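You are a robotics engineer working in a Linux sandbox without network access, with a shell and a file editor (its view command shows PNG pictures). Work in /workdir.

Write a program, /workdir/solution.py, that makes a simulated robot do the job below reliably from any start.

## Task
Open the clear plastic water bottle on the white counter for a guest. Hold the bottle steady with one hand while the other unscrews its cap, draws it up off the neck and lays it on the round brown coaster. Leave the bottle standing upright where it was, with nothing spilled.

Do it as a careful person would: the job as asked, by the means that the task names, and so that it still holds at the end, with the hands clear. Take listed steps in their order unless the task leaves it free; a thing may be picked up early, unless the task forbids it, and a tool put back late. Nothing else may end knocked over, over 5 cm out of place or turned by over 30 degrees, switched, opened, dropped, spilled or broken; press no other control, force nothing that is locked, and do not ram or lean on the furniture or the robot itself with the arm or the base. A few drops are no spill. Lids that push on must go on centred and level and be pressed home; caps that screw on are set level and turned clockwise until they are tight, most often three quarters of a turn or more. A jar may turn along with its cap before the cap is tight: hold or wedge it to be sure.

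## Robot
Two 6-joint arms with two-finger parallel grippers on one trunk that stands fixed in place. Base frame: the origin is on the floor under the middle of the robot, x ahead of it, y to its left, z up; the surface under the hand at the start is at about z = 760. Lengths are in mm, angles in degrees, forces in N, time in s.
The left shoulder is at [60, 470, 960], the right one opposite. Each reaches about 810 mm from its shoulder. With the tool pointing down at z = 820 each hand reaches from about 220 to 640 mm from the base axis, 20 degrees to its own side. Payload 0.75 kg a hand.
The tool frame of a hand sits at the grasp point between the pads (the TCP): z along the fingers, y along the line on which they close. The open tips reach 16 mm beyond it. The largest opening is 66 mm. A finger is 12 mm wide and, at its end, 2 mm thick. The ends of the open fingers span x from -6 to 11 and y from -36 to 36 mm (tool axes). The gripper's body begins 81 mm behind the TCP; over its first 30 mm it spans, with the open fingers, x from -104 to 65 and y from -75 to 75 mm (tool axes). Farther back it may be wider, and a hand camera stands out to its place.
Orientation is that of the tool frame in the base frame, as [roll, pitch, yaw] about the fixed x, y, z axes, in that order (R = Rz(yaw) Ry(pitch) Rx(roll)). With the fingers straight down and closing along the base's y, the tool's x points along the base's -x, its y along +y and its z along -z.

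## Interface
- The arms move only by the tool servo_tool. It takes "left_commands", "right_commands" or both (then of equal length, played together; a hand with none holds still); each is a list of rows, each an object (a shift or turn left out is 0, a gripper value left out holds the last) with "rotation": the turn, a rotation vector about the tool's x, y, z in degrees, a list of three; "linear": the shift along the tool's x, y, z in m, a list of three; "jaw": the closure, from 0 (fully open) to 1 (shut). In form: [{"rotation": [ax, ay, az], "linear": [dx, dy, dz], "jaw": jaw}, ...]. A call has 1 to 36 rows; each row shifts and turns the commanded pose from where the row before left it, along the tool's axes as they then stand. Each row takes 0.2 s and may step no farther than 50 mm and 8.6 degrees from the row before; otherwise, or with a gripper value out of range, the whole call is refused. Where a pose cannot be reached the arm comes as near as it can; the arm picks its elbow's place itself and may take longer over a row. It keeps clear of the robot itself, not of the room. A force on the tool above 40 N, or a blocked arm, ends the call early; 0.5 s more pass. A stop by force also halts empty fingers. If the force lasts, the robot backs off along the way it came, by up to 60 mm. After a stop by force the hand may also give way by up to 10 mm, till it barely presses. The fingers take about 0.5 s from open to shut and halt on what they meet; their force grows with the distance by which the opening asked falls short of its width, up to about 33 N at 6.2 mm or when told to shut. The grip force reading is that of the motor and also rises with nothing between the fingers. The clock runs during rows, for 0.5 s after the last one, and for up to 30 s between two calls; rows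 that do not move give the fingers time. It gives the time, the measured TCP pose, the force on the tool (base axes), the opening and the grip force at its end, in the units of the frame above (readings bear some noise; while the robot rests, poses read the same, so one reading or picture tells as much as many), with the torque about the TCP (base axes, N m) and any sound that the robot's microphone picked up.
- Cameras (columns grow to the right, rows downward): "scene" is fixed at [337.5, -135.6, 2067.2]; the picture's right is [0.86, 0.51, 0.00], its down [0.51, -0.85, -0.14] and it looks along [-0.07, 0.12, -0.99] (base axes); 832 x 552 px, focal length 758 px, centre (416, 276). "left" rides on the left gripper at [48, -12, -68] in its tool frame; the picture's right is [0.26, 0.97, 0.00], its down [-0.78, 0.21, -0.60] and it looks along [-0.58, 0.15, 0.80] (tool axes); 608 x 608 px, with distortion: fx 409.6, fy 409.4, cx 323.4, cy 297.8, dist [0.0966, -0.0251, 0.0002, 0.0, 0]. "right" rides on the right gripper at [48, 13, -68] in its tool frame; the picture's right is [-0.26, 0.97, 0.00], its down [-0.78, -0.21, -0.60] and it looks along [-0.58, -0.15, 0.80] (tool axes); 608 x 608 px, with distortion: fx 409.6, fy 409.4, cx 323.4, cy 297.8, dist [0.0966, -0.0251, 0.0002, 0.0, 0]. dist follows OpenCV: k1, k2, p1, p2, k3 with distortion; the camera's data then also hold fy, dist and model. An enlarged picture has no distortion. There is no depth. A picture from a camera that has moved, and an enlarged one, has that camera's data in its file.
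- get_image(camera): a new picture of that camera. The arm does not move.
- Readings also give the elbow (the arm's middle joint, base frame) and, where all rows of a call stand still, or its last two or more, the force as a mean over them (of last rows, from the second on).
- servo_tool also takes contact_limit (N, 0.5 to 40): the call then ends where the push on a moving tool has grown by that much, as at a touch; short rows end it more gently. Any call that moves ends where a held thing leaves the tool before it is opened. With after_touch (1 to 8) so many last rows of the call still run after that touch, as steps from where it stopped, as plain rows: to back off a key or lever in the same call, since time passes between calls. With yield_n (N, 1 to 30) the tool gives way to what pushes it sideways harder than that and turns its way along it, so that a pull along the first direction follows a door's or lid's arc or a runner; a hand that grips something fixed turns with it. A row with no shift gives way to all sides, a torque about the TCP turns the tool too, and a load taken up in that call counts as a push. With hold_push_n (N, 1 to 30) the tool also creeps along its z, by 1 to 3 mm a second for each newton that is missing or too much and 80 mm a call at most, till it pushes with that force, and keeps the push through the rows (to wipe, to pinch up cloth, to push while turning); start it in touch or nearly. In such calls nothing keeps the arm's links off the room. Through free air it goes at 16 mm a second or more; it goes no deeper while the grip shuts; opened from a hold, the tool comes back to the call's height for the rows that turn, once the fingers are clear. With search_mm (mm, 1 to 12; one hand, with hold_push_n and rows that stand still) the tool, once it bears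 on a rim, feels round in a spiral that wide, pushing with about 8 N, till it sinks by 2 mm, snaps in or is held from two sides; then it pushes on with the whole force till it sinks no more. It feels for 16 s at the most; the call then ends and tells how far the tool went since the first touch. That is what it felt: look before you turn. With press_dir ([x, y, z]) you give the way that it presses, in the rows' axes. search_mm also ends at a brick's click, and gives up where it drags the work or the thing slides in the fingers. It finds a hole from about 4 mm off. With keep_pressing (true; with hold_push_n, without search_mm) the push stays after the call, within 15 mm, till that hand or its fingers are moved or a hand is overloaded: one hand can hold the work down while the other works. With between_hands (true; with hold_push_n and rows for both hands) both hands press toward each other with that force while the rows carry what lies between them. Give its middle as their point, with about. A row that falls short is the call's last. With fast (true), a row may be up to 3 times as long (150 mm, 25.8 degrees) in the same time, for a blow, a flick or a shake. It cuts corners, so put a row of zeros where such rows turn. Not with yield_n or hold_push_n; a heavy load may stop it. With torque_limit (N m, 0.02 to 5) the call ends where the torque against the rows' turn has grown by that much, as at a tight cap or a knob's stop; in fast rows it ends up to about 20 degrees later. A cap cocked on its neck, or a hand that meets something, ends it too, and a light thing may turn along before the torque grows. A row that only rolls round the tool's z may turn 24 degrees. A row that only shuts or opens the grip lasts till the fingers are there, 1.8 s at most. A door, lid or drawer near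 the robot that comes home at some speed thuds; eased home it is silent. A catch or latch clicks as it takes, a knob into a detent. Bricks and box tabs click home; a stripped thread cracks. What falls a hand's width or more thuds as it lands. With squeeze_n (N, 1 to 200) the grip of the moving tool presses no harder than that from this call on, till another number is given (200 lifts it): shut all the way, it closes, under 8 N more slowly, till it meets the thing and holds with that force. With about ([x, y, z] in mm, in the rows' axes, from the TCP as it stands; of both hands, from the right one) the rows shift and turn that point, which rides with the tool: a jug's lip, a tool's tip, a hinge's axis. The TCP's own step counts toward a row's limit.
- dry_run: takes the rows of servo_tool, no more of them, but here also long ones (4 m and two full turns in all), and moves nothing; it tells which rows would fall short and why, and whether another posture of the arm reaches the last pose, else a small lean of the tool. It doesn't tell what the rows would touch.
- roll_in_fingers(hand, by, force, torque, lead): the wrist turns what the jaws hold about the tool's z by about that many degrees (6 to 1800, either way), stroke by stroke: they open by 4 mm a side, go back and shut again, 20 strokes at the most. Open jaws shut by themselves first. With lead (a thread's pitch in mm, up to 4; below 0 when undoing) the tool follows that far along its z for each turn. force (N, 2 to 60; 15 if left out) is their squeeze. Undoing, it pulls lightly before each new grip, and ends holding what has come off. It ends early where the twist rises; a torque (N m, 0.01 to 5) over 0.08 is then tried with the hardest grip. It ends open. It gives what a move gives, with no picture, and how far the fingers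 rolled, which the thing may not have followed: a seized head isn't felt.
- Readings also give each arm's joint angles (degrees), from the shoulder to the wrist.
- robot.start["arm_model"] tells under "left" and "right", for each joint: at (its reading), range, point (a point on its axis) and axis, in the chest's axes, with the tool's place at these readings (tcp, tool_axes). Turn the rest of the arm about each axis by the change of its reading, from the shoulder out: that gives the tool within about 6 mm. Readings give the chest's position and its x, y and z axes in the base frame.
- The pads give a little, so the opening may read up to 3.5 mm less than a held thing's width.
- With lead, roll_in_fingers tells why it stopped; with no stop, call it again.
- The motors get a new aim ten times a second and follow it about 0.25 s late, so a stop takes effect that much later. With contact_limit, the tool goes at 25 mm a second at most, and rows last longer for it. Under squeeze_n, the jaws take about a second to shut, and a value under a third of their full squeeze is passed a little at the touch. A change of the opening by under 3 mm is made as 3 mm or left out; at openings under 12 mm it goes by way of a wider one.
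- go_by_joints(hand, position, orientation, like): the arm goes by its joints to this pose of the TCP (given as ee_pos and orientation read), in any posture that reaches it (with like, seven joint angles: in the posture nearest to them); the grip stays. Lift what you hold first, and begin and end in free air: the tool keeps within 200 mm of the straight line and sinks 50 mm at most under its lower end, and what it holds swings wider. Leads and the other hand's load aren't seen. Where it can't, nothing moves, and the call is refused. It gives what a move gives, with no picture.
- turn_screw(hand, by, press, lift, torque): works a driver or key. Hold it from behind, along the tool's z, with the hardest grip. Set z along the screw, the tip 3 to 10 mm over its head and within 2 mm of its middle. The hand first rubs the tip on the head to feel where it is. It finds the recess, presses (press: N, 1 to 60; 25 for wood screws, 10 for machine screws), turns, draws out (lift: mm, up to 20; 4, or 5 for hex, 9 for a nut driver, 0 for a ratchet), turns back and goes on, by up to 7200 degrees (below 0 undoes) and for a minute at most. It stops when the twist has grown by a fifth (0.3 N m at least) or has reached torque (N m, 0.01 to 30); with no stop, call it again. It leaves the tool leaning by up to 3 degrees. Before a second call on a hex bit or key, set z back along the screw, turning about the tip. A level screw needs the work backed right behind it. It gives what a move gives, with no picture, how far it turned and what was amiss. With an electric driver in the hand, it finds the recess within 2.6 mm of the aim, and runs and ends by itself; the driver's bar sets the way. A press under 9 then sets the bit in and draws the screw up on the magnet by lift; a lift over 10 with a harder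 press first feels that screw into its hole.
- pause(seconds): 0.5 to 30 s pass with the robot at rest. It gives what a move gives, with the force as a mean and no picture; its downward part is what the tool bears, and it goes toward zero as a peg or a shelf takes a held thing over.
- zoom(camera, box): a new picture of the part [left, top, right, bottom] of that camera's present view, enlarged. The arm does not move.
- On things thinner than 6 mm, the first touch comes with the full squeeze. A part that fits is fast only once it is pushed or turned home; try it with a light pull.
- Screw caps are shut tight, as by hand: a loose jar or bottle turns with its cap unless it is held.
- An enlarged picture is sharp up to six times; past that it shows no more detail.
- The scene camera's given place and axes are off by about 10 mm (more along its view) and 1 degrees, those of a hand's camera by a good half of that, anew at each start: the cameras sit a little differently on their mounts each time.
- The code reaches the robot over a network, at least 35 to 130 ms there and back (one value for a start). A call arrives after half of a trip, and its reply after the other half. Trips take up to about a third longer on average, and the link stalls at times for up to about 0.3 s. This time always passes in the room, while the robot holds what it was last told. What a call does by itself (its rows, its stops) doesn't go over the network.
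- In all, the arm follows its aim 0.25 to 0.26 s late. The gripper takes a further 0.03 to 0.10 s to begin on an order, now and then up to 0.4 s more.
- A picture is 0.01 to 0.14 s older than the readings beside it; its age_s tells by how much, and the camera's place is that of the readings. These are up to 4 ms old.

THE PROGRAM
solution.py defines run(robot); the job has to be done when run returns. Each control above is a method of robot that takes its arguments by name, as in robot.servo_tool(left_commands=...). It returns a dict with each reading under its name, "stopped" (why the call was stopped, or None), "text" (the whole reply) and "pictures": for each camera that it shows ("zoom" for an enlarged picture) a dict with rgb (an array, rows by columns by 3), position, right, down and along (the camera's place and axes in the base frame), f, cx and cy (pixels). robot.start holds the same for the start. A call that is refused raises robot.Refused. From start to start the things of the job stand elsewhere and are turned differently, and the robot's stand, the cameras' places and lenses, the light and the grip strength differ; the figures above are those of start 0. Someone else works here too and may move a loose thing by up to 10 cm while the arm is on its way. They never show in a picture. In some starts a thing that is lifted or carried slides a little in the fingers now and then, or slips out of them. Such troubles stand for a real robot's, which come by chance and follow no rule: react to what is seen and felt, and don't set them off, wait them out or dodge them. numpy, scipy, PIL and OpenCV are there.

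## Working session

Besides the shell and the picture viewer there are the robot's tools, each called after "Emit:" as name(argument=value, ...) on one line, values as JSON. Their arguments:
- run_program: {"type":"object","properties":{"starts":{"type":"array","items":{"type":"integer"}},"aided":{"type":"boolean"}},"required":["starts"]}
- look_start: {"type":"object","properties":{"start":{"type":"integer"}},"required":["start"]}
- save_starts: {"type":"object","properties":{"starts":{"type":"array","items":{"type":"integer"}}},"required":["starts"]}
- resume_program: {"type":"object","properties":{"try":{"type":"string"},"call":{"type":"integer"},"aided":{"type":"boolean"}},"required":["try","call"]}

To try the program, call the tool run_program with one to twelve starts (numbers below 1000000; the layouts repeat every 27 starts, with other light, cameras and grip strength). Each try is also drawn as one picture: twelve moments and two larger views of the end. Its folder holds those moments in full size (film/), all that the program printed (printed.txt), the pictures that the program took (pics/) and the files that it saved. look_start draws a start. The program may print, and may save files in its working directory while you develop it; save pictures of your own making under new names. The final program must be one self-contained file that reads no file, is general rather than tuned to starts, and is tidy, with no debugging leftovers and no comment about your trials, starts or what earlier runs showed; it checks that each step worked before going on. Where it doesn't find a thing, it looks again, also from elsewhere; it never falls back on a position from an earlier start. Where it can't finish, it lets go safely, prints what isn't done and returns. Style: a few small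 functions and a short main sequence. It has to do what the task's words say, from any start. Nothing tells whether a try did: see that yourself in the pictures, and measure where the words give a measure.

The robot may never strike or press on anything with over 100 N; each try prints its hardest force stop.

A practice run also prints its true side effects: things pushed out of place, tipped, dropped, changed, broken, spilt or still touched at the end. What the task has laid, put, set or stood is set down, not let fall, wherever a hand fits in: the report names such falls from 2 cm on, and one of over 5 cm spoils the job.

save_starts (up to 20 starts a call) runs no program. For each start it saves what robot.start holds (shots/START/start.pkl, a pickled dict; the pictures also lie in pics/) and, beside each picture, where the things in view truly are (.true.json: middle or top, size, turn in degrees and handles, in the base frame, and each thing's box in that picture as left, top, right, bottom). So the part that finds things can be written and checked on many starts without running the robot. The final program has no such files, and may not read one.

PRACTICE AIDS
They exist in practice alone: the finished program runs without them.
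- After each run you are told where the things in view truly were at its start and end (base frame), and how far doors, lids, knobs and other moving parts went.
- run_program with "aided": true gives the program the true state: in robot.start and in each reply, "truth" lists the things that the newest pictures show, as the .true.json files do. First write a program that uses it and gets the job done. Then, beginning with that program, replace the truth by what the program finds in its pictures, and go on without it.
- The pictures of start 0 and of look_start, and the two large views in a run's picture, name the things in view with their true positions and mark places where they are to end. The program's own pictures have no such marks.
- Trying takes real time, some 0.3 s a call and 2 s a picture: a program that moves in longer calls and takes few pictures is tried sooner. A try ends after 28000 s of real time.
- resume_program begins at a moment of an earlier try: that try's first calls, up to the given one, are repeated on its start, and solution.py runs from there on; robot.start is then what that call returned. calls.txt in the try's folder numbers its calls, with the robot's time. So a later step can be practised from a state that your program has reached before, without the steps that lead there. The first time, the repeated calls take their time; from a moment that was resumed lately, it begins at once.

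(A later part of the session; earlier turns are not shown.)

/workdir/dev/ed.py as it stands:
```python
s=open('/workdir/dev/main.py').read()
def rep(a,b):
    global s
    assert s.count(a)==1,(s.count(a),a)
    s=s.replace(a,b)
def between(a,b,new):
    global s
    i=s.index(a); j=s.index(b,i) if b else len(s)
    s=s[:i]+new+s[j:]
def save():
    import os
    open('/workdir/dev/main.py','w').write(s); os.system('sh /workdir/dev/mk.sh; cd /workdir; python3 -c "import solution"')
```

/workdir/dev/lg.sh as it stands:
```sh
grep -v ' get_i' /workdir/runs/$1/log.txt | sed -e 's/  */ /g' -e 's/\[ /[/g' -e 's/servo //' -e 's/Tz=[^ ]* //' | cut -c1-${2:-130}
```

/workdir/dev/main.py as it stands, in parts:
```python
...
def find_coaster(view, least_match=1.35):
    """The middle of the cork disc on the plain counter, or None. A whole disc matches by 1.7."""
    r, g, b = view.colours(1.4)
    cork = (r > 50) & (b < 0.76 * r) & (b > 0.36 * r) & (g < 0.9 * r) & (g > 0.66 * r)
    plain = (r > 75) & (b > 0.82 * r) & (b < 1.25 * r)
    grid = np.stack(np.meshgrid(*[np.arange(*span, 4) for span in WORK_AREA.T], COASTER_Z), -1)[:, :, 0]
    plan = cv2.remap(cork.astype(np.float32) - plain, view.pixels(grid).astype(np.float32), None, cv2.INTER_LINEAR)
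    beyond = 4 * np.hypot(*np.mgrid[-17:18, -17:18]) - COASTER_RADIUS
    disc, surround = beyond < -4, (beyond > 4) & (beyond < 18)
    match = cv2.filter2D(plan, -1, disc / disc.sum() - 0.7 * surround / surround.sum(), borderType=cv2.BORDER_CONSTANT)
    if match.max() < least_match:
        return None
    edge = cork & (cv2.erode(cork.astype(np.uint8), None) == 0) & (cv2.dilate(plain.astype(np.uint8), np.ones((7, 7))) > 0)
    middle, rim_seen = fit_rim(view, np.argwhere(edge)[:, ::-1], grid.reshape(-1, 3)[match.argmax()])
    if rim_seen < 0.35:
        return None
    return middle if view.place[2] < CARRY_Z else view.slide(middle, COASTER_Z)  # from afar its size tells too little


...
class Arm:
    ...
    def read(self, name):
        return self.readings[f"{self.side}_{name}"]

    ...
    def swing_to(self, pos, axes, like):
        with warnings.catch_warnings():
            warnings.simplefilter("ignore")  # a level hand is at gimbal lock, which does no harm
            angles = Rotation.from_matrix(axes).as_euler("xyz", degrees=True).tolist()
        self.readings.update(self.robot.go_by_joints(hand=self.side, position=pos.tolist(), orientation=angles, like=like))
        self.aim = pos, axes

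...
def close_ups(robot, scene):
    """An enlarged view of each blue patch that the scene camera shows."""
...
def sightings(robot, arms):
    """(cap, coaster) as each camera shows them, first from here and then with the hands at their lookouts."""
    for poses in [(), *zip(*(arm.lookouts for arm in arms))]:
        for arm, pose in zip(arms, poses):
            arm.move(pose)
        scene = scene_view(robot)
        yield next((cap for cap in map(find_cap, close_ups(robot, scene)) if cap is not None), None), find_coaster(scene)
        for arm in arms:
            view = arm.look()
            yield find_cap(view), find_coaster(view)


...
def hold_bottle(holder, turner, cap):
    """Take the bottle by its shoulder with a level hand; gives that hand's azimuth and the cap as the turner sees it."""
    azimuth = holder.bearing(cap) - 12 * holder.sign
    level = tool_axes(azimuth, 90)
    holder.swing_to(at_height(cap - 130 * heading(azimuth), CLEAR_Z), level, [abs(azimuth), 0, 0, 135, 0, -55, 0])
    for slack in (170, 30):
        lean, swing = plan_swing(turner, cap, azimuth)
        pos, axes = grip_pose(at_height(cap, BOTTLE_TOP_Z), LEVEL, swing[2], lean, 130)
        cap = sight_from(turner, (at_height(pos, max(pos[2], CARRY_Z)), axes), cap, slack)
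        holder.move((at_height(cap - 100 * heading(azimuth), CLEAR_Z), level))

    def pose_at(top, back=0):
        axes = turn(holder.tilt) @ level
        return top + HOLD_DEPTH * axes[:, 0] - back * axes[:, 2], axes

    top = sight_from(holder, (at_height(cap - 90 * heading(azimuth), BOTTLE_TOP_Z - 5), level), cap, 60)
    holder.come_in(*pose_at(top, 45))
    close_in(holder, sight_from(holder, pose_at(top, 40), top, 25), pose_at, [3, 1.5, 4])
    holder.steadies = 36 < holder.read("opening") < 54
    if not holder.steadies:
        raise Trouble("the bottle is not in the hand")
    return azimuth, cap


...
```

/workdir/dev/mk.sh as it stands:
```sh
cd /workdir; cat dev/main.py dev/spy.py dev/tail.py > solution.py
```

```bash
cd /workdir; grep TROUBLE runs/028_*/log.txt; sh dev/lg.sh 028_start1306 170 | grep -v fit_cap | tail -58 | head -45; awk 'length>120{print FILENAME": "FNR": "length}' dev/main.py; python3 -m pyflakes dev/main.py 2>&1 | head
```

```text
72 rx2 jaw=0.00 (l z921.8 w45.6) t=83 p=[420.7 -82.3 993.1] F=[-8 -5 -1] j=[33 58] o=66.0 g=0.1 | w [414 -81 867] y7 t1 | l [415 -81 973] y-120 t1 
73 rx3 (l z921.8 w45.6) t=84 p=[422.2 -95.3 997.1] F=[9 8 -4] j=[33 60] o=66.0 g=0.2 | w [414 -81 867] y7 t1 | l [415 -81 973] y-120 t1 
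74 rx13 (l z921.8 w45.6) t=88 p=[389.4 -88. 1026.7] F=[-8 -13 -4] j=[-26 54] o=66.0 g=0.1 | w [414 -81 867] y7 t1 | l [415 -81 973] y-120 t1 
75 rx6 (l z921.8 w45.6) t=89 p=[405.9 -78.1 984.7] F=[-5 -7 2] j=[-26 48] o=66.0 g=0.0 | w [414 -81 867] y7 t1 | l [415 -81 973] y-120 t1 
77 rx6 (l z921.8 w45.6) t=91 p=[407.7 -80.2 985.3] F=[-6 -7 2] j=[-26 47] o=66.0 g=0.0 | w [414 -81 867] y7 t1 | l [415 -81 973] y-120 t1 
79 rx2 jaw=1.00 (l z921.8 w45.6) t=92 p=[407.8 -79.3 985.3] F=[-6 -7 0] j=[-26 47] o=30.4 g=33.3 | w [414 -81 867] y7 t1 | l [415 -81 973] y-119 t1 
80 rx20 (l z922.0 w45.2) t=97 p=[416.7 -81.6 995. ] F=[-14 -7 -3] j=[34 57] o=30.4 g=33.0 | w [414 -81 867] y7 t1 | l [414 -83 974] y-42 t2 
81 rx15 hold_push_n=2 (l z922.0 w45.2) t=100 p=[418.5 -86.1 1008.9] F=[-4 -2 -6] j=[32 62] o=30.4 g=32.9 | w [414 -81 867] y7 t1 | l [416 -88 987] y-42 t3 
82 rx15 hold_push_n=2 (l z922.0 w45.2) t=104 p=[417.8 -87.6 1031. ] F=[1 1 -9] j=[31 66] o=30.4 g=32.8 | w [414 -81 867] y7 t0 | l [416 -90 1009] y-43 t4 
83 dry_r rx9 | w [414 -81 867] y7 t0 | l [416 -90 1009] y-43 t4 every row is in reach
 # way_down (6, 30)
84 rx15 (l z922.0 w45.2) t=108 p=[272.1 -260.8 1056.6] F=[6 10 3] j=[-28 69] o=30.4 g=33.3 | w [414 -81 867] y7 t0 | l [284 -268 1047] y-128 t4 
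85 rx8 (l z922.0 w45.2) t=110 p=[273.9 -263.7 883.8] F=[-2 1 6] j=[-46 35] o=30.4 g=33.1 | w [414 -81 867] y7 t0 | l [286 -266 875] y-126 t2 
 # find_coaster None
87 rx2 (l z922.0 w45.2) t=111 p=[224.7 -268.8 876.4] F=[5 11 -6] j=[-46 40] o=30.4 g=32.8 | w [414 -81 867] y7 t0 | l [239 -271 869] y-126 t2 
 # fit_rim ([292.9 -275.3 757.8], 0.806)
 # find_coaster [292.9 -275.3 757.8]
89 dry_r rx9 | w [414 -81 867] y7 t0 | l [239 -271 869] y-126 t2 right hand would fall short: row 9 (row 9: the arm would meet the robot's body; short by 43.0 mm and 0.0 
90 dry_r rx9 | w [414 -81 867] y7 t0 | l [239 -271 869] y-126 t2 right hand would fall short: row 9 (row 9: the arm would meet the robot's body; short by 44.0 mm and 0.0 
91 dry_r rx10 | w [414 -81 867] y7 t0 | l [238 -271 869] y-126 t2 right hand would fall short: row 9, 10 (row 9: the arm can't take that pose from this posture; short by 
92 dry_r rx10 | w [414 -81 867] y7 t0 | l [238 -271 869] y-126 t2 right hand would fall short: row 10 (row 10: the arm would meet the robot's body; short by 22.0 mm and 0
93 dry_r rx11 | w [414 -81 867] y7 t0 | l [238 -271 869] y-126 t2 right hand would fall short: row 11 (row 11: the arm would meet the robot's body; short by 22.0 mm and 0
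94 dry_r rx9 | w [414 -81 867] y7 t0 | l [238 -271 869] y-126 t2 right hand would fall short: row 9 (row 9: the arm would meet the robot's body; short by 42.0 mm and 0.0 
95 dry_r rx10 | w [414 -81 867] y7 t0 | l [238 -271 869] y-126 t2 right hand would fall short: row 10 (row 10: the arm would meet the robot's body; short by 43.0 mm and 0
96 dry_r rx8 | w [414 -81 867] y7 t0 | l [238 -271 869] y-126 t2 right hand would fall short: row 8 (row 8: the arm would meet the robot's body; short by 26.0 mm and 0.0 
97 dry_r rx8 | w [414 -81 867] y7 t0 | l [238 -271 869] y-126 t2 right hand would fall short: row 8 (row 8: the arm would meet the robot's body; short by 25.0 mm and 0.0 
98 dry_r rx9 | w [414 -81 867] y7 t0 | l [238 -271 869] y-126 t2 right hand would fall short: row 9 (row 9: the arm can't take that pose from this posture; short by 30.0 
99 dry_r rx9 | w [414 -81 867] y7 t0 | l [238 -271 869] y-126 t2 right hand would fall short: row 9 (row 9: the arm would meet the robot's body; short by 11.0 mm and 0.0 
100 dry_r rx10 | w [414 -81 867] y7 t0 | l [238 -271 869] y-126 t2 right hand would fall short: row 10 (row 10: the arm would meet the robot's body; short by 11.0 mm and 
101 dry_r rx8 | w [414 -81 867] y7 t0 | l [238 -271 869] y-126 t2 right hand would fall short: row 8 (row 8: the arm would meet the robot's body; short by 25.0 mm and 0.0
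102 dry_r rx9 | w [414 -81 867] y7 t0 | l [238 -271 869] y-126 t2 every row is in reach
 # way_down (-30.1, 20)
103 rx14 (l z921.9 w45.2) t=115 p=[231.4 -245.8 1044.1] F=[-4 -8 -6] j=[-20 85] o=30.4 g=33.1 | w [414 -80 867] y7 t0 | l [242 -252 1036] y-163 t8 
104 rx7 (l z921.9 w45.2) t=117 p=[237.7 -238.8 892.1] F=[0 1 6] j=[-24 57] o=30.4 g=33.1 | w [414 -80 867] y7 t0 | l [249 -243 884] y-162 t8 
 # fit_rim ([294.2 -269.7 756.5], 0.806)
 # find_coaster [294.2 -269.7 756.5]
106 dry_r rx2 | w [414 -80 867] y7 t0 | l [249 -244 883] y-162 t8 every row is in reach
107 rx5 (l z921.9 w45.2) t=118 p=[291. -266.1 807. ] F=[0 2 7] j=[-34 39] o=30.4 g=33.6 | w [414 -80 867] y7 t0 | l [300 -269 799] y-162 t9 
108 rx12 hold_push_n=2 (l z921.9 w45.2) t=121 p=[292. -266. 796.4] F=[0 2 5] j=[-35 37] o=30.4 g=32.7 | w [415 -80 867] y7 t0 | l [301 -269 788] y-162 t9 
109 rx5 hold_push_n=2 (l z921.9 w45.2) t=123 p=[292.2 -265.9 791.8] F=[1 2 6] j=[-36 36] o=30.4 g=33.4 | w [415 -80 867] y7 t0 | l [301 -269 784] y-162 t9 
110 rx5 hold_push_n=2 (l z921.9 w45.2) t=124 p=[292. -266.3 787.7] F=[-1 2 7] j=[-37 35] o=30.4 g=33.3 | w [415 -80 867] y7 t0 | l [301 -269 779] y-162 t9 
111 rx5 hold_push_n=2 (l z921.9 w45.2) t=126 p=[292. -266.1 783.5] F=[0 2 6] j=[-37 35] o=30.4 g=32.3 | w [415 -80 867] y7 t0 | l [301 -269 775] y-161 t9 
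112 rx5 hold_push_n=2 (l z921.9 w45.2) t=128 p=[292.5 -265.9 782.8] F=[1 2 10] j=[-38 34] o=30.4 g=33.6 | w [415 -80 867] y7 t0 | l [302 -268 775] y-161 t8 
113 rx2 jaw=0.35 (l z921.9 w45.2) t=129 p=[292.5 -266.4 781.9] F=[0 0 8] j=[-38 34] o=43.2 g=0.0 | w [415 -80 867] y7 t0 | l [302 -268 772] y-162 t0 
114 rx5 (l z921.9 w45.2) t=130 p=[286.5 -272.6 816.2] F=[0 -2 -11] j=[-31 42] o=43.2 g=0.1 | w [415 -80 867] y7 t0 | l [300 -270 772] y-162 t0 
dev/main.py: 268: 123
dev/main.py: 387: 123
dev/main.py: 433: 121
dev/main.py: 535: 121
python3.13: No module named pyflakes
```

```bash
cd /workdir; cat > /tmp/p.py <<'EOF'
exec(open('/workdir/dev/ed.py').read())
rep('''    edge = cork & (cv2.erode(cork.astype(np.uint8), None) == 0) & (cv2.dilate(plain.astype(np.uint8), np.ones((7, 7))) > 0)
''','''    by_counter = cv2.dilate(plain.astype(np.uint8), np.ones((7, 7))) > 0
    edge = cork & (cv2.erode(cork.astype(np.uint8), None) == 0) & by_counter
''')
rep('''        self.readings.update(self.robot.go_by_joints(hand=self.side, position=pos.tolist(), orientation=angles, like=like))
''','''        reply = self.robot.go_by_joints(hand=self.side, position=pos.tolist(), orientation=angles, like=like)
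        self.readings.update(reply)
''')
rep('''        yield next((cap for cap in map(find_cap, close_ups(robot, scene)) if cap is not None), None), find_coaster(scene)
''','''        caps = (cap for cap in map(find_cap, close_ups(robot, scene)) if cap is not None)
        yield next(caps, None), find_coaster(scene)
''')
rep('''"""Take the bottle by its shoulder with a level hand; gives that hand's azimuth and the cap as the turner sees it."""''',
'''"""Take the bottle by its shoulder with a level hand; gives its azimuth and the cap as the turner sees it."""''')
save()
EOF
python3 /tmp/p.py; awk 'length>120{print FILENAME": "FNR": "length}' dev/main.py; cp dev/main.py solution.py; python3 -c "import solution"; wc -l solution.py; grep -n "open(\|truth\|print" solution.py; sed -n 600,750p solution.py
```

```text
742 solution.py
406:            print("Not done: the bottle is not seen standing where it was held.")
734:                    print("The bottle is open and its cap lies on the coaster.")
742:    print(f"Not done: the cap is not {'on the coaster' if opened else 'off the bottle'}, as {problem}.")
            turner.turned += Rotation.from_matrix(turner.pose[1] @ before.T).as_rotvec(degrees=True)[2]
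            if turner.turned > LEAST_TURN and pull_off(turner, turn(tilt) @ UP):
                return
        turner.jaws(0)
        turner.back_off(25)
    raise Trouble("the cap does not come off")


def open_bottle(holder, turner, cap, coaster):
    """Gives the hand that has the cap, its lean and the bottle's top."""
    azimuth, bottle = hold_bottle(holder, turner, cap)
    lean, swing = plan_swing(turner, bottle, azimuth)
    bottle = sight_from(turner, grip_pose(bottle, turner.tilt, swing[0], lean, 70), bottle, 35)
    lean, swing = plan_swing(turner, bottle, azimuth)
    unscrew(turner, bottle, lean, swing)
    if crosses(turner, bottle, coaster):
        pos, axes = turner.raised(CARRY_Z)
        turner.move((pos, axes), (pos - 170 * heading(turner.bearing(pos)), axes))
        holder.withdraw(holder.lookouts[0])
    return turner, lean, bottle


# ---- Moving the cap ----

def path_to(arm, top, way):
    """Up over the bottle's height, across, and down to where the camera shows the spot."""
    pos, axes = grip_pose(top, LEVEL, *way, 120)
    return [arm.raised(CARRY_Z), (at_height(pos, CARRY_Z), axes), (pos, axes)]


def ways(arm, top, bottle, best_lean):
    """Each (azimuth, lean) with which the hand may reach a cap on the counter clear of the bottle, the best first."""
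    strain = {}
    for lean, side in product((min(best_lean, 40), 30, 20, 45), (30, 15, 0, -15, -30, 50, 70)):
        way = arm.bearing(top) + arm.sign * side, lean
        pos, axes = grip_pose(top, LEVEL, *way)
        gap = apart(pos + HAND @ axes.T, bottle).min()
        bumps = sum(np.linalg.norm(pos - at) < 160 and axes[:, 1] @ facing[:, 1] > 0.9 for at, facing in arm.bumps)
        strain[way] = max(arm.stretch(pos, axes) - REACH, 10) + 2 * max(55 - gap, 0) + 20 * bumps
    return sorted((way for way in strain if strain[way] < 45), key=strain.get)


def way_down(arm, top, choices):
    """The first of the ways that keeps clear of the robot, with room to spare if there is any, or None."""
    for spare, way in product(([35, 0, 30], [0, 0, 15], [-20, 0, 0]), choices):
        if arm.can_follow([*path_to(arm, top, way), grip_pose(top - spare, LEVEL, *way)]):
            return way
    return None


def hover(arm, top, way):
    path = path_to(arm, top, way)
    arm.move(*path[:2])
    arm.move(path[2])


def pick_up(arms, cap, coaster, bottle):
    """Take a loose cap off the counter; gives the hand that has it and its lean."""
    def finger_over_coaster(way):
        tips = cap + np.outer([-35, 35], heading(way[0] + 90))
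        return max(COASTER_RADIUS + 8 - apart(tips, coaster).min(), 0)

    for arm, other in sorted([arms, arms[::-1]], key=lambda pair: apart(coaster, pair[0].shoulder)):
        other.move(other.lookouts[0])
        way = way_down(arm, cap, sorted(ways(arm, cap, bottle, 30), key=finger_over_coaster))
        if way:
            hover(arm, cap, way)
            for back, slack in ((110, 70), (45, 30)):
                cap = sight_from(arm, grip_pose(cap, LEVEL, *way, back), cap, slack)
            close_in(arm, cap, lambda top: grip_pose(top + 2.5 * UP, LEVEL, *way), 2.0)
            if not arm.holds_cap():
                raise Trouble("the loose cap is not in the hand")
            arm.back_off(0, up=50)
            return arm, way[1]
    raise Trouble("the loose cap is out of reach")


def set_down(arm, top, way):
    arm.move(grip_pose(at_height(top, max(top[2], LOOSE_TOP_Z) + 25), LEVEL, *way))
    arm.lower()
    arm.jaws(0.35)
    arm.back_off(0, up=45)


def lay_cap(arm, lean, coaster, bottle):
    """Lay the cap on the coaster or, failing that, on the counter on the way to the bottle or in front of it."""
    foot = at_height(bottle, LOOSE_TOP_Z)
    spots = [*np.linspace(at_height(coaster, LOOSE_TOP_Z), foot, 10), foot - 90 * heading(arm.bearing(foot))]
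    for _ in range(4):
        top = at_height(coaster, COASTER_Z + CAP_HEIGHT)
        way = way_down(arm, top, ways(arm, top, bottle, lean))
        if way is None:
            break
        hover(arm, top, way)
        seen = sight_coaster(arm, way[0])
        if seen is None:
            seen = find_coaster(scene_view(arm.robot))
        elif apart(seen, coaster) < 60:
            inward = heading(azimuth_of(EASY_REACH * [1, arm.sign] - seen[:2]))
            for spot in seen + CAP_HEIGHT * UP + np.outer([0, 12, 24], inward):
                if arm.can_follow([arm.aim_for(*grip_pose(spot - 15 * UP, LEVEL, *way))]):
                    return set_down(arm, spot, way)
        coaster = coaster if seen is None else seen
    for spot in spots:
        way = apart(spot, coaster) > COASTER_RADIUS + 30 and way_down(arm, spot, ways(arm, spot, bottle, lean))
        if way:
            hover(arm, spot, way)
            return set_down(arm, spot, way)
    raise Trouble("there is no way down for the cap")


def level_last(arms):
    return sorted(arms, key=lambda arm: arm.pose[1][2, 2])


def run(robot):
    readings = dict(robot.start)
    arms = [Arm(robot, side, readings) for side in ("left", "right")]
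    hand, bottle, opened, problem = None, None, False, "it was not seen there"
    for _ in range(9):
        try:
            if hand is None or not hand.holds_cap():
                hand = None
                for arm in level_last(arms):
                    arm.withdraw(arm.home)
                cap, coaster = survey(robot, arms)
                opened = bottle is not None and cap[2] != BOTTLE_TOP_Z
                if not opened:
                    bottle = at_height(cap, BOTTLE_TOP_Z)
                    hand, lean, bottle = open_bottle(*share_out(arms, bottle, coaster), bottle, coaster)
                    opened = True
                elif apart(cap, coaster) > COASTER_RADIUS - 14:
                    hand, lean = pick_up(arms, cap, coaster, bottle)
                else:
                    print("The bottle is open and its cap lies on the coaster.")
                    return
            lay_cap(hand, lean, coaster, bottle)
        except (Trouble, robot.Refused) as trouble:
            problem = trouble
    for arm in level_last(arms):
        with suppress(Trouble, robot.Refused):
            arm.withdraw(arm.home)
    print(f"Not done: the cap is not {'on the coaster' if opened else 'off the bottle'}, as {problem}.")
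```

Emit:
run_program(starts=[50000,50001,50002,50003,50004,50005,50006,50007,50008,50009,50010,50011])

```text
start 50000: the program ran to its end; ended at 150 s after 104 calls; force stops 0; side effects: none; picture: runs/029_start50000/film.png
truly, at the start (base frame, mm): water bottle middle [388.0, -39.0, 866.0], turned 171.0 degrees; coaster middle [316.0, -212.0, 763.0], turned 75.0 degrees; lid middle [388.0, -39.0, 970.0], turned 171.0 degrees; used clear glass middle [600.0, 130.0, 819.0], turned 0.0 degrees
truly, at the end (base frame, mm): water bottle middle [388.0, -46.0, 866.0], turned 170.0 degrees; coaster middle [313.0, -208.0, 763.0], turned 76.0 degrees; lid middle [315.0, -210.0, 772.0], turned 55.0 degrees; used clear glass middle [600.0, 130.0, 819.0], turned 0.0 degrees
truly, parts that move: top right drawer unit drawer slides from 0 (shut) to 455 (open) mm: 0 at the start, 0 to 0 on the way, 0 at the end
The bottle is open and its cap lies on the coaster.

start 50001: the program ran to its end; ended at 127 s after 92 calls; force stops 0; side effects: none; picture: runs/029_start50001/film.png
truly, at the start (base frame, mm): water bottle middle [470.0, -34.0, 866.0], turned 129.0 degrees; coaster middle [408.0, -356.0, 763.0], turned 54.0 degrees; lid middle [470.0, -34.0, 970.0], turned 129.0 degrees; used clear glass middle [600.0, 130.0, 819.0], turned 0.0 degrees
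truly, at the end (base frame, mm): water bottle middle [471.0, -36.0, 866.0], turned 137.0 degrees; coaster middle [404.0, -361.0, 763.0], turned 55.0 degrees; used clear glass middle [600.0, 130.0, 819.0], turned 0.0 degrees; lid middle [409.0, -361.0, 772.0], turned -48.0 degrees
truly, parts that move: top right drawer unit drawer slides from 0 (shut) to 455 (open) mm: 0 at the start, 0 to 0 on the way, 0 at the end
The bottle is open and its cap lies on the coaster.

start 50002: the program ran to its end; ended at 137 s after 90 calls; force stops 0; side effects: none; picture: runs/029_start50002/film.png
truly, at the start (base frame, mm): water bottle middle [393.0, -6.0, 866.0], turned 107.0 degrees; coaster middle [521.0, -174.0, 763.0], turned 110.0 degrees; lid middle [393.0, -6.0, 970.0], turned 107.0 degrees
truly, at the end (base frame, mm): water bottle middle [393.0, -11.0, 866.0], turned 106.0 degrees; coaster middle [518.0, -172.0, 763.0], turned 110.0 degrees; lid middle [515.0, -173.0, 772.0], turned -19.0 degrees
truly, parts that move: top right drawer unit drawer slides from 0 (shut) to 455 (open) mm: 0 at the start, 0 to 0 on the way, 0 at the end
The bottle is open and its cap lies on the coaster.

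start 50003: the program ran to its end; ended at 130 s after 96 calls; force stops 0; side effects: none; picture: runs/029_start50003/film.png
truly, at the start (base frame, mm): water bottle middle [437.0, -42.0, 866.0], turned -118.0 degrees; coaster middle [342.0, -220.0, 763.0], turned -107.0 degrees; lid middle [437.0, -42.0, 970.0], turned -118.0 degrees; used clear glass middle [600.0, 180.0, 819.0], turned 0.0 degrees
truly, at the end (base frame, mm): water bottle middle [435.0, -48.0, 866.0], turned -118.0 degrees; coaster middle [343.0, -226.0, 763.0], turned -107.0 degrees; lid middle [334.0, -232.0, 772.0], turned 107.0 degrees; used clear glass middle [600.0, 180.0, 819.0], turned 0.0 degrees
truly, parts that move: top right drawer unit drawer slides from 0 (shut) to 455 (open) mm: 0 at the start, 0 to 0 on the way, 0 at the end; second right drawer unit drawer slides from 0 (shut) to 455 (open) mm: 0 at the start, 0 to 0 on the way, 0 at the end; third right drawer unit drawer slides from 0 (shut) to 455 (open) mm: 0 at the start, 0 to 0 on the way, 0 at the end
The bottle is open and its cap lies on the coaster.

start 50004: the program ran to its end; ended at 142 s after 94 calls; force stops 0; side effects: none; picture: runs/029_start50004/film.png
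truly, at the start (base frame, mm): water bottle middle [331.0, 37.0, 866.0], turned 2.0 degrees; coaster middle [374.0, -167.0, 763.0], turned 149.0 degrees; lid middle [331.0, 37.0, 970.0], turned 2.0 degrees; used clear glass middle [550.0, 230.0, 819.0], turned 0.0 degrees; amber glass middle [540.0, 370.0, 821.0], turned 20.0 degrees
truly, at the end (base frame, mm): water bottle middle [331.0, 32.0, 866.0], turned 4.0 degrees; coaster middle [371.0, -169.0, 763.0], turned 149.0 degrees; lid middle [377.0, -171.0, 772.0], turned -120.0 degrees
The bottle is open and its cap lies on the coaster.

start 50005: the program ran to its end; ended at 131 s after 88 calls; force stops 0; side effects: none; picture: runs/029_start50005/film.png
truly, at the start (base frame, mm): water bottle middle [466.0, -2.0, 866.0], turned -23.0 degrees; coaster middle [345.0, -54.0, 763.0], turned -79.0 degrees; lid middle [466.0, -2.0, 970.0], turned -23.0 degrees; used clear glass middle [600.0, 230.0, 819.0], turned 0.0 degrees
truly, at the end (base frame, mm): water bottle middle [466.0, -5.0, 866.0], turned -16.0 degrees; coaster middle [341.0, -49.0, 763.0], turned -78.0 degrees; lid middle [339.0, -53.0, 772.0], turned -151.0 degrees; used clear glass middle [600.0, 230.0, 819.0], turned 0.0 degrees
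truly, parts that move: top right drawer unit drawer slides from 0 (shut) to 455 (open) mm: 0 at the start, 0 to 0 on the way, 0 at the end
The bottle is open and its cap lies on the coaster.

start 50006: the program ran to its end; ended at 156 s after 118 calls; force stops 0; side effects: none; picture: runs/029_start50006/film.png
truly, at the start (base frame, mm): water bottle middle [372.0, 156.0, 866.0], turned -178.0 degrees; coaster middle [420.0, -250.0, 763.0], turned 165.0 degrees; lid middle [372.0, 156.0, 970.0], turned -178.0 degrees; amber glass middle [590.0, 370.0, 821.0], turned 20.0 degrees; used clear glass middle [600.0, 230.0, 819.0], turned 0.0 degrees
truly, at the end (base frame, mm): water bottle middle [365.0, 156.0, 866.0], turned -178.0 degrees; coaster middle [421.0, -250.0, 763.0], turned 165.0 degrees; amber glass middle [590.0, 370.0, 821.0], turned 20.0 degrees; lid middle [412.0, -255.0, 772.0], turned 25.0 degrees; used clear glass middle [600.0, 230.0, 819.0], turned 0.0 degrees
truly, parts that move: top right drawer unit drawer slides from 0 (shut) to 455 (open) mm: 0 at the start, 0 to 0 on the way, 0 at the end
The bottle is open and its cap lies on the coaster.

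start 50007: the program ran to its end; ended at 133 s after 88 calls; force stops 0; side effects: none; picture: runs/029_start50007/film.png
truly, at the start (base frame, mm): water bottle middle [357.0, -34.0, 866.0], turned 4.0 degrees; coaster middle [440.0, -337.0, 763.0], turned -144.0 degrees; lid middle [357.0, -34.0, 970.0], turned 4.0 degrees; used clear glass middle [600.0, 130.0, 819.0], turned 0.0 degrees; amber glass middle [590.0, 270.0, 821.0], turned 20.0 degrees
truly, at the end (base frame, mm): water bottle middle [360.0, -38.0, 866.0], turned 4.0 degrees; coaster middle [436.0, -343.0, 763.0], turned -143.0 degrees; lid middle [439.0, -344.0, 772.0], turned -146.0 degrees; used clear glass middle [600.0, 130.0, 819.0], turned 0.0 degrees; amber glass middle [590.0, 270.0, 821.0], turned 20.0 degrees
truly, parts that move: top right drawer unit drawer slides from 0 (shut) to 455 (open) mm: 0 at the start, 0 to 0 on the way, 0 at the end
The bottle is open and its cap lies on the coaster.

start 50008: the program ran to its end; ended at 156 s after 129 calls; force stops 0; side effects: none; picture: runs/029_start50008/film.png
truly, at the start (base frame, mm): water bottle middle [573.0, 3.0, 866.0], turned 75.0 degrees; coaster middle [626.0, -141.0, 763.0], turned -96.0 degrees; lid middle [573.0, 3.0, 970.0], turned 75.0 degrees
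truly, at the end (base frame, mm): water bottle middle [570.0, -3.0, 866.0], turned 78.0 degrees; coaster middle [626.0, -138.0, 763.0], turned -96.0 degrees
truly, parts that move: top right drawer unit drawer slides from 0 (shut) to 455 (open) mm: 0 at the start, 0 to 0 on the way, 0 at the end
The bottle is open and its cap lies on the coaster.

start 50009: the program ran to its end; ended at 133 s after 99 calls; force stops 0; side effects: none; picture: runs/029_start50009/film.png
truly, at the start (base frame, mm): water bottle middle [438.0, -63.0, 866.0], turned 150.0 degrees; coaster middle [388.0, -186.0, 763.0], turned -63.0 degrees; lid middle [438.0, -63.0, 970.0], turned 150.0 degrees; used clear glass middle [600.0, 130.0, 819.0], turned 0.0 degrees
truly, at the end (base frame, mm): water bottle middle [437.0, -66.0, 866.0], turned 153.0 degrees; coaster middle [386.0, -182.0, 763.0], turned -63.0 degrees; lid middle [377.0, -184.0, 772.0], turned 10.0 degrees
truly, parts that move: top right drawer unit drawer slides from 0 (shut) to 455 (open) mm: 0 at the start, 0 to 0 on the way, 0 at the end
The bottle is open and its cap lies on the coaster.

start 50010: the program ran to its end; ended at 136 s after 93 calls; force stops 0; side effects: none; picture: runs/029_start50010/film.png
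truly, at the start (base frame, mm): water bottle middle [302.0, -38.0, 866.0], turned -34.0 degrees; coaster middle [434.0, -160.0, 763.0], turned 51.0 degrees; lid middle [302.0, -38.0, 970.0], turned -35.0 degrees; used clear glass middle [600.0, 180.0, 819.0], turned 0.0 degrees
truly, at the end (base frame, mm): water bottle middle [301.0, -39.0, 866.0], turned -32.0 degrees; coaster middle [432.0, -156.0, 763.0], turned 51.0 degrees; lid middle [429.0, -159.0, 772.0], turned -165.0 degrees; used clear glass middle [600.0, 180.0, 819.0], turned 0.0 degrees
truly, parts that move: top right drawer unit drawer slides from 0 (shut) to 455 (open) mm: 0 at the start, 0 to 0 on the way, 0 at the end; second right drawer unit drawer slides from 0 (shut) to 455 (open) mm: 0 at the start, 0 to 0 on the way, 0 at the end; third right drawer unit drawer slides from 0 (shut) to 455 (open) mm: 0 at the start, 0 to 0 on the way, 0 at the end
The bottle is open and its cap lies on the coaster.

start 50011: the program ran to its end; ended at 139 s after 100 calls; force stops 0; side effects: none; picture: runs/029_start50011/film.png
truly, at the start (base frame, mm): water bottle middle [406.0, -85.0, 866.0], turned 174.0 degrees; coaster middle [486.0, -207.0, 763.0], turned -180.0 degrees; lid middle [406.0, -85.0, 970.0], turned 174.0 degrees; used clear glass middle [600.0, 180.0, 819.0], turned 0.0 degrees
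truly, at the end (base frame, mm): water bottle middle [404.0, -92.0, 866.0], turned 176.0 degrees; coaster middle [488.0, -209.0, 763.0], turned -180.0 degrees; lid middle [479.0, -214.0, 772.0], turned 110.0 degrees; used clear glass middle [600.0, 180.0, 819.0], turned 0.0 degrees
truly, parts that move: top right drawer unit drawer slides from 0 (shut) to 455 (open) mm: 0 at the start, 0 to 0 on the way, 0 at the end
The bottle is open and its cap lies on the coaster.
```

Emit:
run_program(starts=[50012,50013,50014,50015,50016,50017,50018,50019,50020,50021,50022,50023])

```text
start 50012: the program ran to its end; ended at 156 s after 105 calls; force stops 0; side effects: none; picture: runs/030_start50012/film.png
truly, at the start (base frame, mm): water bottle middle [338.0, 7.0, 866.0], turned -122.0 degrees; coaster middle [338.0, -265.0, 763.0], turned -8.0 degrees; lid middle [338.0, 7.0, 970.0], turned -122.0 degrees; used clear glass middle [600.0, 80.0, 819.0], turned 0.0 degrees; amber glass middle [590.0, 220.0, 821.0], turned 20.0 degrees
truly, at the end (base frame, mm): water bottle middle [327.0, 8.0, 866.0], turned -110.0 degrees; coaster middle [337.0, -267.0, 763.0], turned -7.0 degrees; lid middle [339.0, -274.0, 772.0], turned 149.0 degrees; used clear glass middle [600.0, 80.0, 819.0], turned 0.0 degrees; amber glass middle [590.0, 220.0, 821.0], turned 20.0 degrees
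truly, parts that move: top right drawer unit drawer slides from 0 (shut) to 455 (open) mm: 0 at the start, 0 to 0 on the way, 0 at the end; second right drawer unit drawer slides from 0 (shut) to 455 (open) mm: 0 at the start, 0 to 0 on the way, 0 at the end
The bottle is open and its cap lies on the coaster.

start 50013: the program ran to its end; ended at 133 s after 95 calls; force stops 0; side effects: none; picture: runs/030_start50013/film.png
truly, at the start (base frame, mm): water bottle middle [353.0, -25.0, 866.0], turned 116.0 degrees; coaster middle [369.0, -223.0, 763.0], turned -178.0 degrees; lid middle [353.0, -25.0, 970.0], turned 116.0 degrees; used clear glass middle [550.0, 180.0, 819.0], turned 0.0 degrees; amber glass middle [540.0, 320.0, 821.0], turned 20.0 degrees
truly, at the end (base frame, mm): water bottle middle [351.0, -29.0, 866.0], turned 117.0 degrees; coaster middle [369.0, -224.0, 763.0], turned -178.0 degrees; lid middle [361.0, -223.0, 772.0], turned -15.0 degrees; used clear glass middle [550.0, 180.0, 819.0], turned 0.0 degrees; amber glass middle [540.0, 320.0, 821.0], turned 20.0 degrees
truly, parts that move: top right drawer unit drawer slides from 0 (shut) to 455 (open) mm: 0 at the start, 0 to 0 on the way, 0 at the end; second right drawer unit drawer slides from 0 (shut) to 455 (open) mm: 0 at the start, 0 to 0 on the way, 0 at the end; third right drawer unit drawer slides from 0 (shut) to 455 (open) mm: 0 at the start, 0 to 0 on the way, 0 at the end
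The bottle is open and its cap lies on the coaster.

start 50014: the program ran to its end; ended at 150 s after 105 calls; force stops 0; side effects: none; picture: runs/030_start50014/film.png
truly, at the start (base frame, mm): water bottle middle [418.0, -76.0, 866.0], turned 6.0 degrees; coaster middle [312.0, -281.0, 763.0], turned 86.0 degrees; lid middle [418.0, -76.0, 970.0], turned 6.0 degrees; used clear glass middle [600.0, 180.0, 819.0], turned 0.0 degrees
truly, at the end (base frame, mm): water bottle middle [418.0, -78.0, 866.0], turned 7.0 degrees; coaster middle [313.0, -283.0, 763.0], turned 86.0 degrees; lid middle [319.0, -273.0, 772.0], turned -58.0 degrees; amber glass middle [590.0, 320.0, 821.0], turned 20.0 degrees; used clear glass middle [600.0, 180.0, 819.0], turned 0.0 degrees
truly, parts that move: top right drawer unit drawer slides from 0 (shut) to 455 (open) mm: 0 at the start, 0 to 0 on the way, 0 at the end; second right drawer unit drawer slides from 0 (shut) to 455 (open) mm: 0 at the start, 0 to 0 on the way, 0 at the end
The bottle is open and its cap lies on the coaster.

start 50015: the program ran to its end; ended at 126 s after 87 calls; force stops 0; side effects: none; picture: runs/030_start50015/film.png
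truly, at the start (base frame, mm): water bottle middle [325.0, -21.0, 866.0], turned 45.0 degrees; coaster middle [474.0, -348.0, 763.0], turned -131.0 degrees; lid middle [325.0, -21.0, 970.0], turned 45.0 degrees; used clear glass middle [600.0, 130.0, 819.0], turned 0.0 degrees
truly, at the end (base frame, mm): water bottle middle [324.0, -33.0, 866.0], turned 45.0 degrees; coaster middle [470.0, -355.0, 763.0], turned -131.0 degrees; lid middle [470.0, -357.0, 772.0], turned -117.0 degrees
truly, parts that move: top right drawer unit drawer slides from 0 (shut) to 455 (open) mm: 0 at the start, 0 to 0 on the way, 0 at the end
The bottle is open and its cap lies on the coaster.

start 50016: the program ran to its end; ended at 129 s after 95 calls; force stops 0; side effects: none; picture: runs/030_start50016/film.png
truly, at the start (base frame, mm): water bottle middle [401.0, 10.0, 866.0], turned -38.0 degrees; coaster middle [353.0, -110.0, 763.0], turned 164.0 degrees; lid middle [401.0, 10.0, 970.0], turned -38.0 degrees; used clear glass middle [550.0, 180.0, 819.0], turned 0.0 degrees; amber glass middle [540.0, 320.0, 821.0], turned 20.0 degrees
truly, at the end (base frame, mm): water bottle middle [401.0, 7.0, 866.0], turned -38.0 degrees; coaster middle [354.0, -116.0, 763.0], turned 165.0 degrees; lid middle [352.0, -114.0, 772.0], turned -151.0 degrees; used clear glass middle [550.0, 180.0, 819.0], turned 0.0 degrees; amber glass middle [540.0, 320.0, 821.0], turned 20.0 degrees
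The bottle is open and its cap lies on the coaster.

start 50017: the program ran to its end; ended at 128 s after 116 calls; force stops 0; side effects: none; picture: runs/030_start50017/film.png
truly, at the start (base frame, mm): water bottle middle [340.0, 103.0, 866.0], turned 64.0 degrees; coaster middle [277.0, -113.0, 763.0], turned 16.0 degrees; lid middle [340.0, 103.0, 970.0], turned 64.0 degrees; used clear glass middle [550.0, 180.0, 819.0], turned 0.0 degrees; amber glass middle [540.0, 320.0, 821.0], turned 20.0 degrees
truly, at the end (base frame, mm): water bottle middle [340.0, 100.0, 866.0], turned 65.0 degrees; coaster middle [280.0, -114.0, 763.0], turned 16.0 degrees; lid middle [294.0, -131.0, 772.0], turned -31.0 degrees; used clear glass middle [550.0, 180.0, 819.0], turned 0.0 degrees; amber glass middle [540.0, 320.0, 821.0], turned 20.0 degrees
truly, parts that move: top right drawer unit drawer slides from 0 (shut) to 455 (open) mm: 0 at the start, 0 to 0 on the way, 0 at the end; third right drawer unit drawer slides from 0 (shut) to 455 (open) mm: 0 at the start, 0 to 0 on the way, 0 at the end
The bottle is open and its cap lies on the coaster.

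start 50018: the program ran to its end; ended at 149 s after 141 calls; force stops 0; side effects: none; picture: runs/030_start50018/film.png
truly, at the start (base frame, mm): water bottle middle [415.0, 138.0, 866.0], turned 43.0 degrees; coaster middle [282.0, -269.0, 763.0], turned 101.0 degrees; lid middle [415.0, 138.0, 970.0], turned 43.0 degrees; amber glass middle [540.0, 320.0, 821.0], turned 20.0 degrees; used clear glass middle [550.0, 180.0, 819.0], turned 0.0 degrees
truly, at the end (base frame, mm): water bottle middle [411.0, 135.0, 866.0], turned 47.0 degrees; coaster middle [284.0, -269.0, 763.0], turned 101.0 degrees; lid middle [289.0, -274.0, 772.0], turned -72.0 degrees; amber glass middle [540.0, 320.0, 821.0], turned 20.0 degrees; used clear glass middle [550.0, 180.0, 819.0], turned 0.0 degrees
truly, parts that move: top right drawer unit drawer slides from 0 (shut) to 455 (open) mm: 0 at the start, 0 to 0 on the way, 0 at the end
The bottle is open and its cap lies on the coaster.

start 50019: the program ran to its end; ended at 117 s after 84 calls; force stops 0; side effects: none; picture: runs/030_start50019/film.png
truly, at the start (base frame, mm): water bottle middle [452.0, -6.0, 866.0], turned -144.0 degrees; coaster middle [438.0, -180.0, 763.0], turned 40.0 degrees; lid middle [452.0, -6.0, 970.0], turned -144.0 degrees; used clear glass middle [600.0, 180.0, 819.0], turned 0.0 degrees
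truly, at the end (base frame, mm): water bottle middle [451.0, -9.0, 866.0], turned -142.0 degrees; coaster middle [436.0, -177.0, 763.0], turned 40.0 degrees; lid middle [430.0, -177.0, 772.0], turned 84.0 degrees; used clear glass middle [600.0, 180.0, 819.0], turned 0.0 degrees
truly, parts that move: top right drawer unit drawer slides from 0 (shut) to 455 (open) mm: 0 at the start, 0 to 0 on the way, 0 at the end; second right drawer unit drawer slides from 0 (shut) to 455 (open) mm: 0 at the start, 0 to 0 on the way, 0 at the end
The bottle is open and its cap lies on the coaster.

start 50020: the program ran to its end; ended at 143 s after 113 calls; force stops 0; side effects: none; picture: runs/030_start50020/film.png
truly, at the start (base frame, mm): water bottle middle [412.0, 68.0, 866.0], turned -66.0 degrees; coaster middle [307.0, -259.0, 763.0], turned 178.0 degrees; lid middle [412.0, 68.0, 970.0], turned -66.0 degrees; amber glass middle [590.0, 270.0, 821.0], turned 20.0 degrees
truly, at the end (base frame, mm): water bottle middle [408.0, 62.0, 866.0], turned -67.0 degrees; coaster middle [307.0, -259.0, 763.0], turned 178.0 degrees; lid middle [313.0, -261.0, 772.0], turned 129.0 degrees; amber glass middle [590.0, 270.0, 821.0], turned 20.0 degrees
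truly, parts that move: top right drawer unit drawer slides from 0 (shut) to 455 (open) mm: 0 at the start, 0 to 0 on the way, 0 at the end; second right drawer unit drawer slides from 0 (shut) to 455 (open) mm: 0 at the start, 0 to 0 on the way, 0 at the end
The bottle is open and its cap lies on the coaster.

start 50021: the program ran to its end; ended at 151 s after 117 calls; force stops 0; side effects: none; picture: runs/030_start50021/film.png
truly, at the start (base frame, mm): water bottle middle [316.0, 182.0, 866.0], turned -99.0 degrees; coaster middle [438.0, 124.0, 763.0], turned -107.0 degrees; lid middle [316.0, 182.0, 970.0], turned -99.0 degrees; used clear glass middle [262.0, 516.0, 819.0], turned 45.0 degrees
truly, at the end (base frame, mm): water bottle middle [313.0, 180.0, 866.0], turned -99.0 degrees; coaster middle [443.0, 124.0, 763.0], turned -107.0 degrees; used clear glass middle [262.0, 516.0, 819.0], turned 45.0 degrees
truly, parts that move: top right drawer unit drawer slides from 0 (shut) to 455 (open) mm: 0 at the start, 0 to 0 on the way, 0 at the end
The bottle is open and its cap lies on the coaster.

start 50022: the program ran to its end; ended at 142 s after 103 calls; force stops 0; side effects: none; picture: runs/030_start50022/film.png
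truly, at the start (base frame, mm): water bottle middle [490.0, -88.0, 866.0], turned -37.0 degrees; coaster middle [370.0, -163.0, 763.0], turned 13.0 degrees; lid middle [490.0, -88.0, 970.0], turned -37.0 degrees; used clear glass middle [600.0, 130.0, 819.0], turned 0.0 degrees
truly, at the end (base frame, mm): water bottle middle [489.0, -92.0, 866.0], turned -37.0 degrees; coaster middle [367.0, -159.0, 763.0], turned 13.0 degrees; lid middle [349.0, -169.0, 772.0], turned -137.0 degrees; used clear glass middle [600.0, 130.0, 819.0], turned 0.0 degrees; amber glass middle [590.0, 270.0, 821.0], turned 20.0 degrees
truly, parts that move: top right drawer unit drawer slides from 0 (shut) to 455 (open) mm: 0 at the start, 0 to 0 on the way, 0 at the end
The bottle is open and its cap lies on the coaster.

start 50023: the program ran to its end; ended at 149 s after 112 calls; force stops 0; side effects: none; picture: runs/030_start50023/film.png
truly, at the start (base frame, mm): water bottle middle [393.0, 139.0, 866.0], turned -136.0 degrees; coaster middle [456.0, -200.0, 763.0], turned -95.0 degrees; lid middle [393.0, 139.0, 970.0], turned -136.0 degrees; amber glass middle [590.0, 320.0, 821.0], turned 20.0 degrees; used clear glass middle [600.0, 180.0, 819.0], turned 0.0 degrees
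truly, at the end (base frame, mm): water bottle middle [391.0, 134.0, 866.0], turned -136.0 degrees; coaster middle [455.0, -199.0, 763.0], turned -95.0 degrees; amber glass middle [590.0, 320.0, 821.0], turned 20.0 degrees; lid middle [445.0, -199.0, 772.0], turned 86.0 degrees; used clear glass middle [600.0, 180.0, 819.0], turned 0.0 degrees
truly, parts that move: top right drawer unit drawer slides from 0 (shut) to 455 (open) mm: 0 at the start, 0 to 0 on the way, 0 at the end; second right drawer unit drawer slides from 0 (shut) to 455 (open) mm: 0 at the start, 0 to 0 on the way, 0 at the end; third right drawer unit drawer slides from 0 (shut) to 455 (open) mm: 0 at the start, 0 to 0 on the way, 0 at the end
The bottle is open and its cap lies on the coaster.
```

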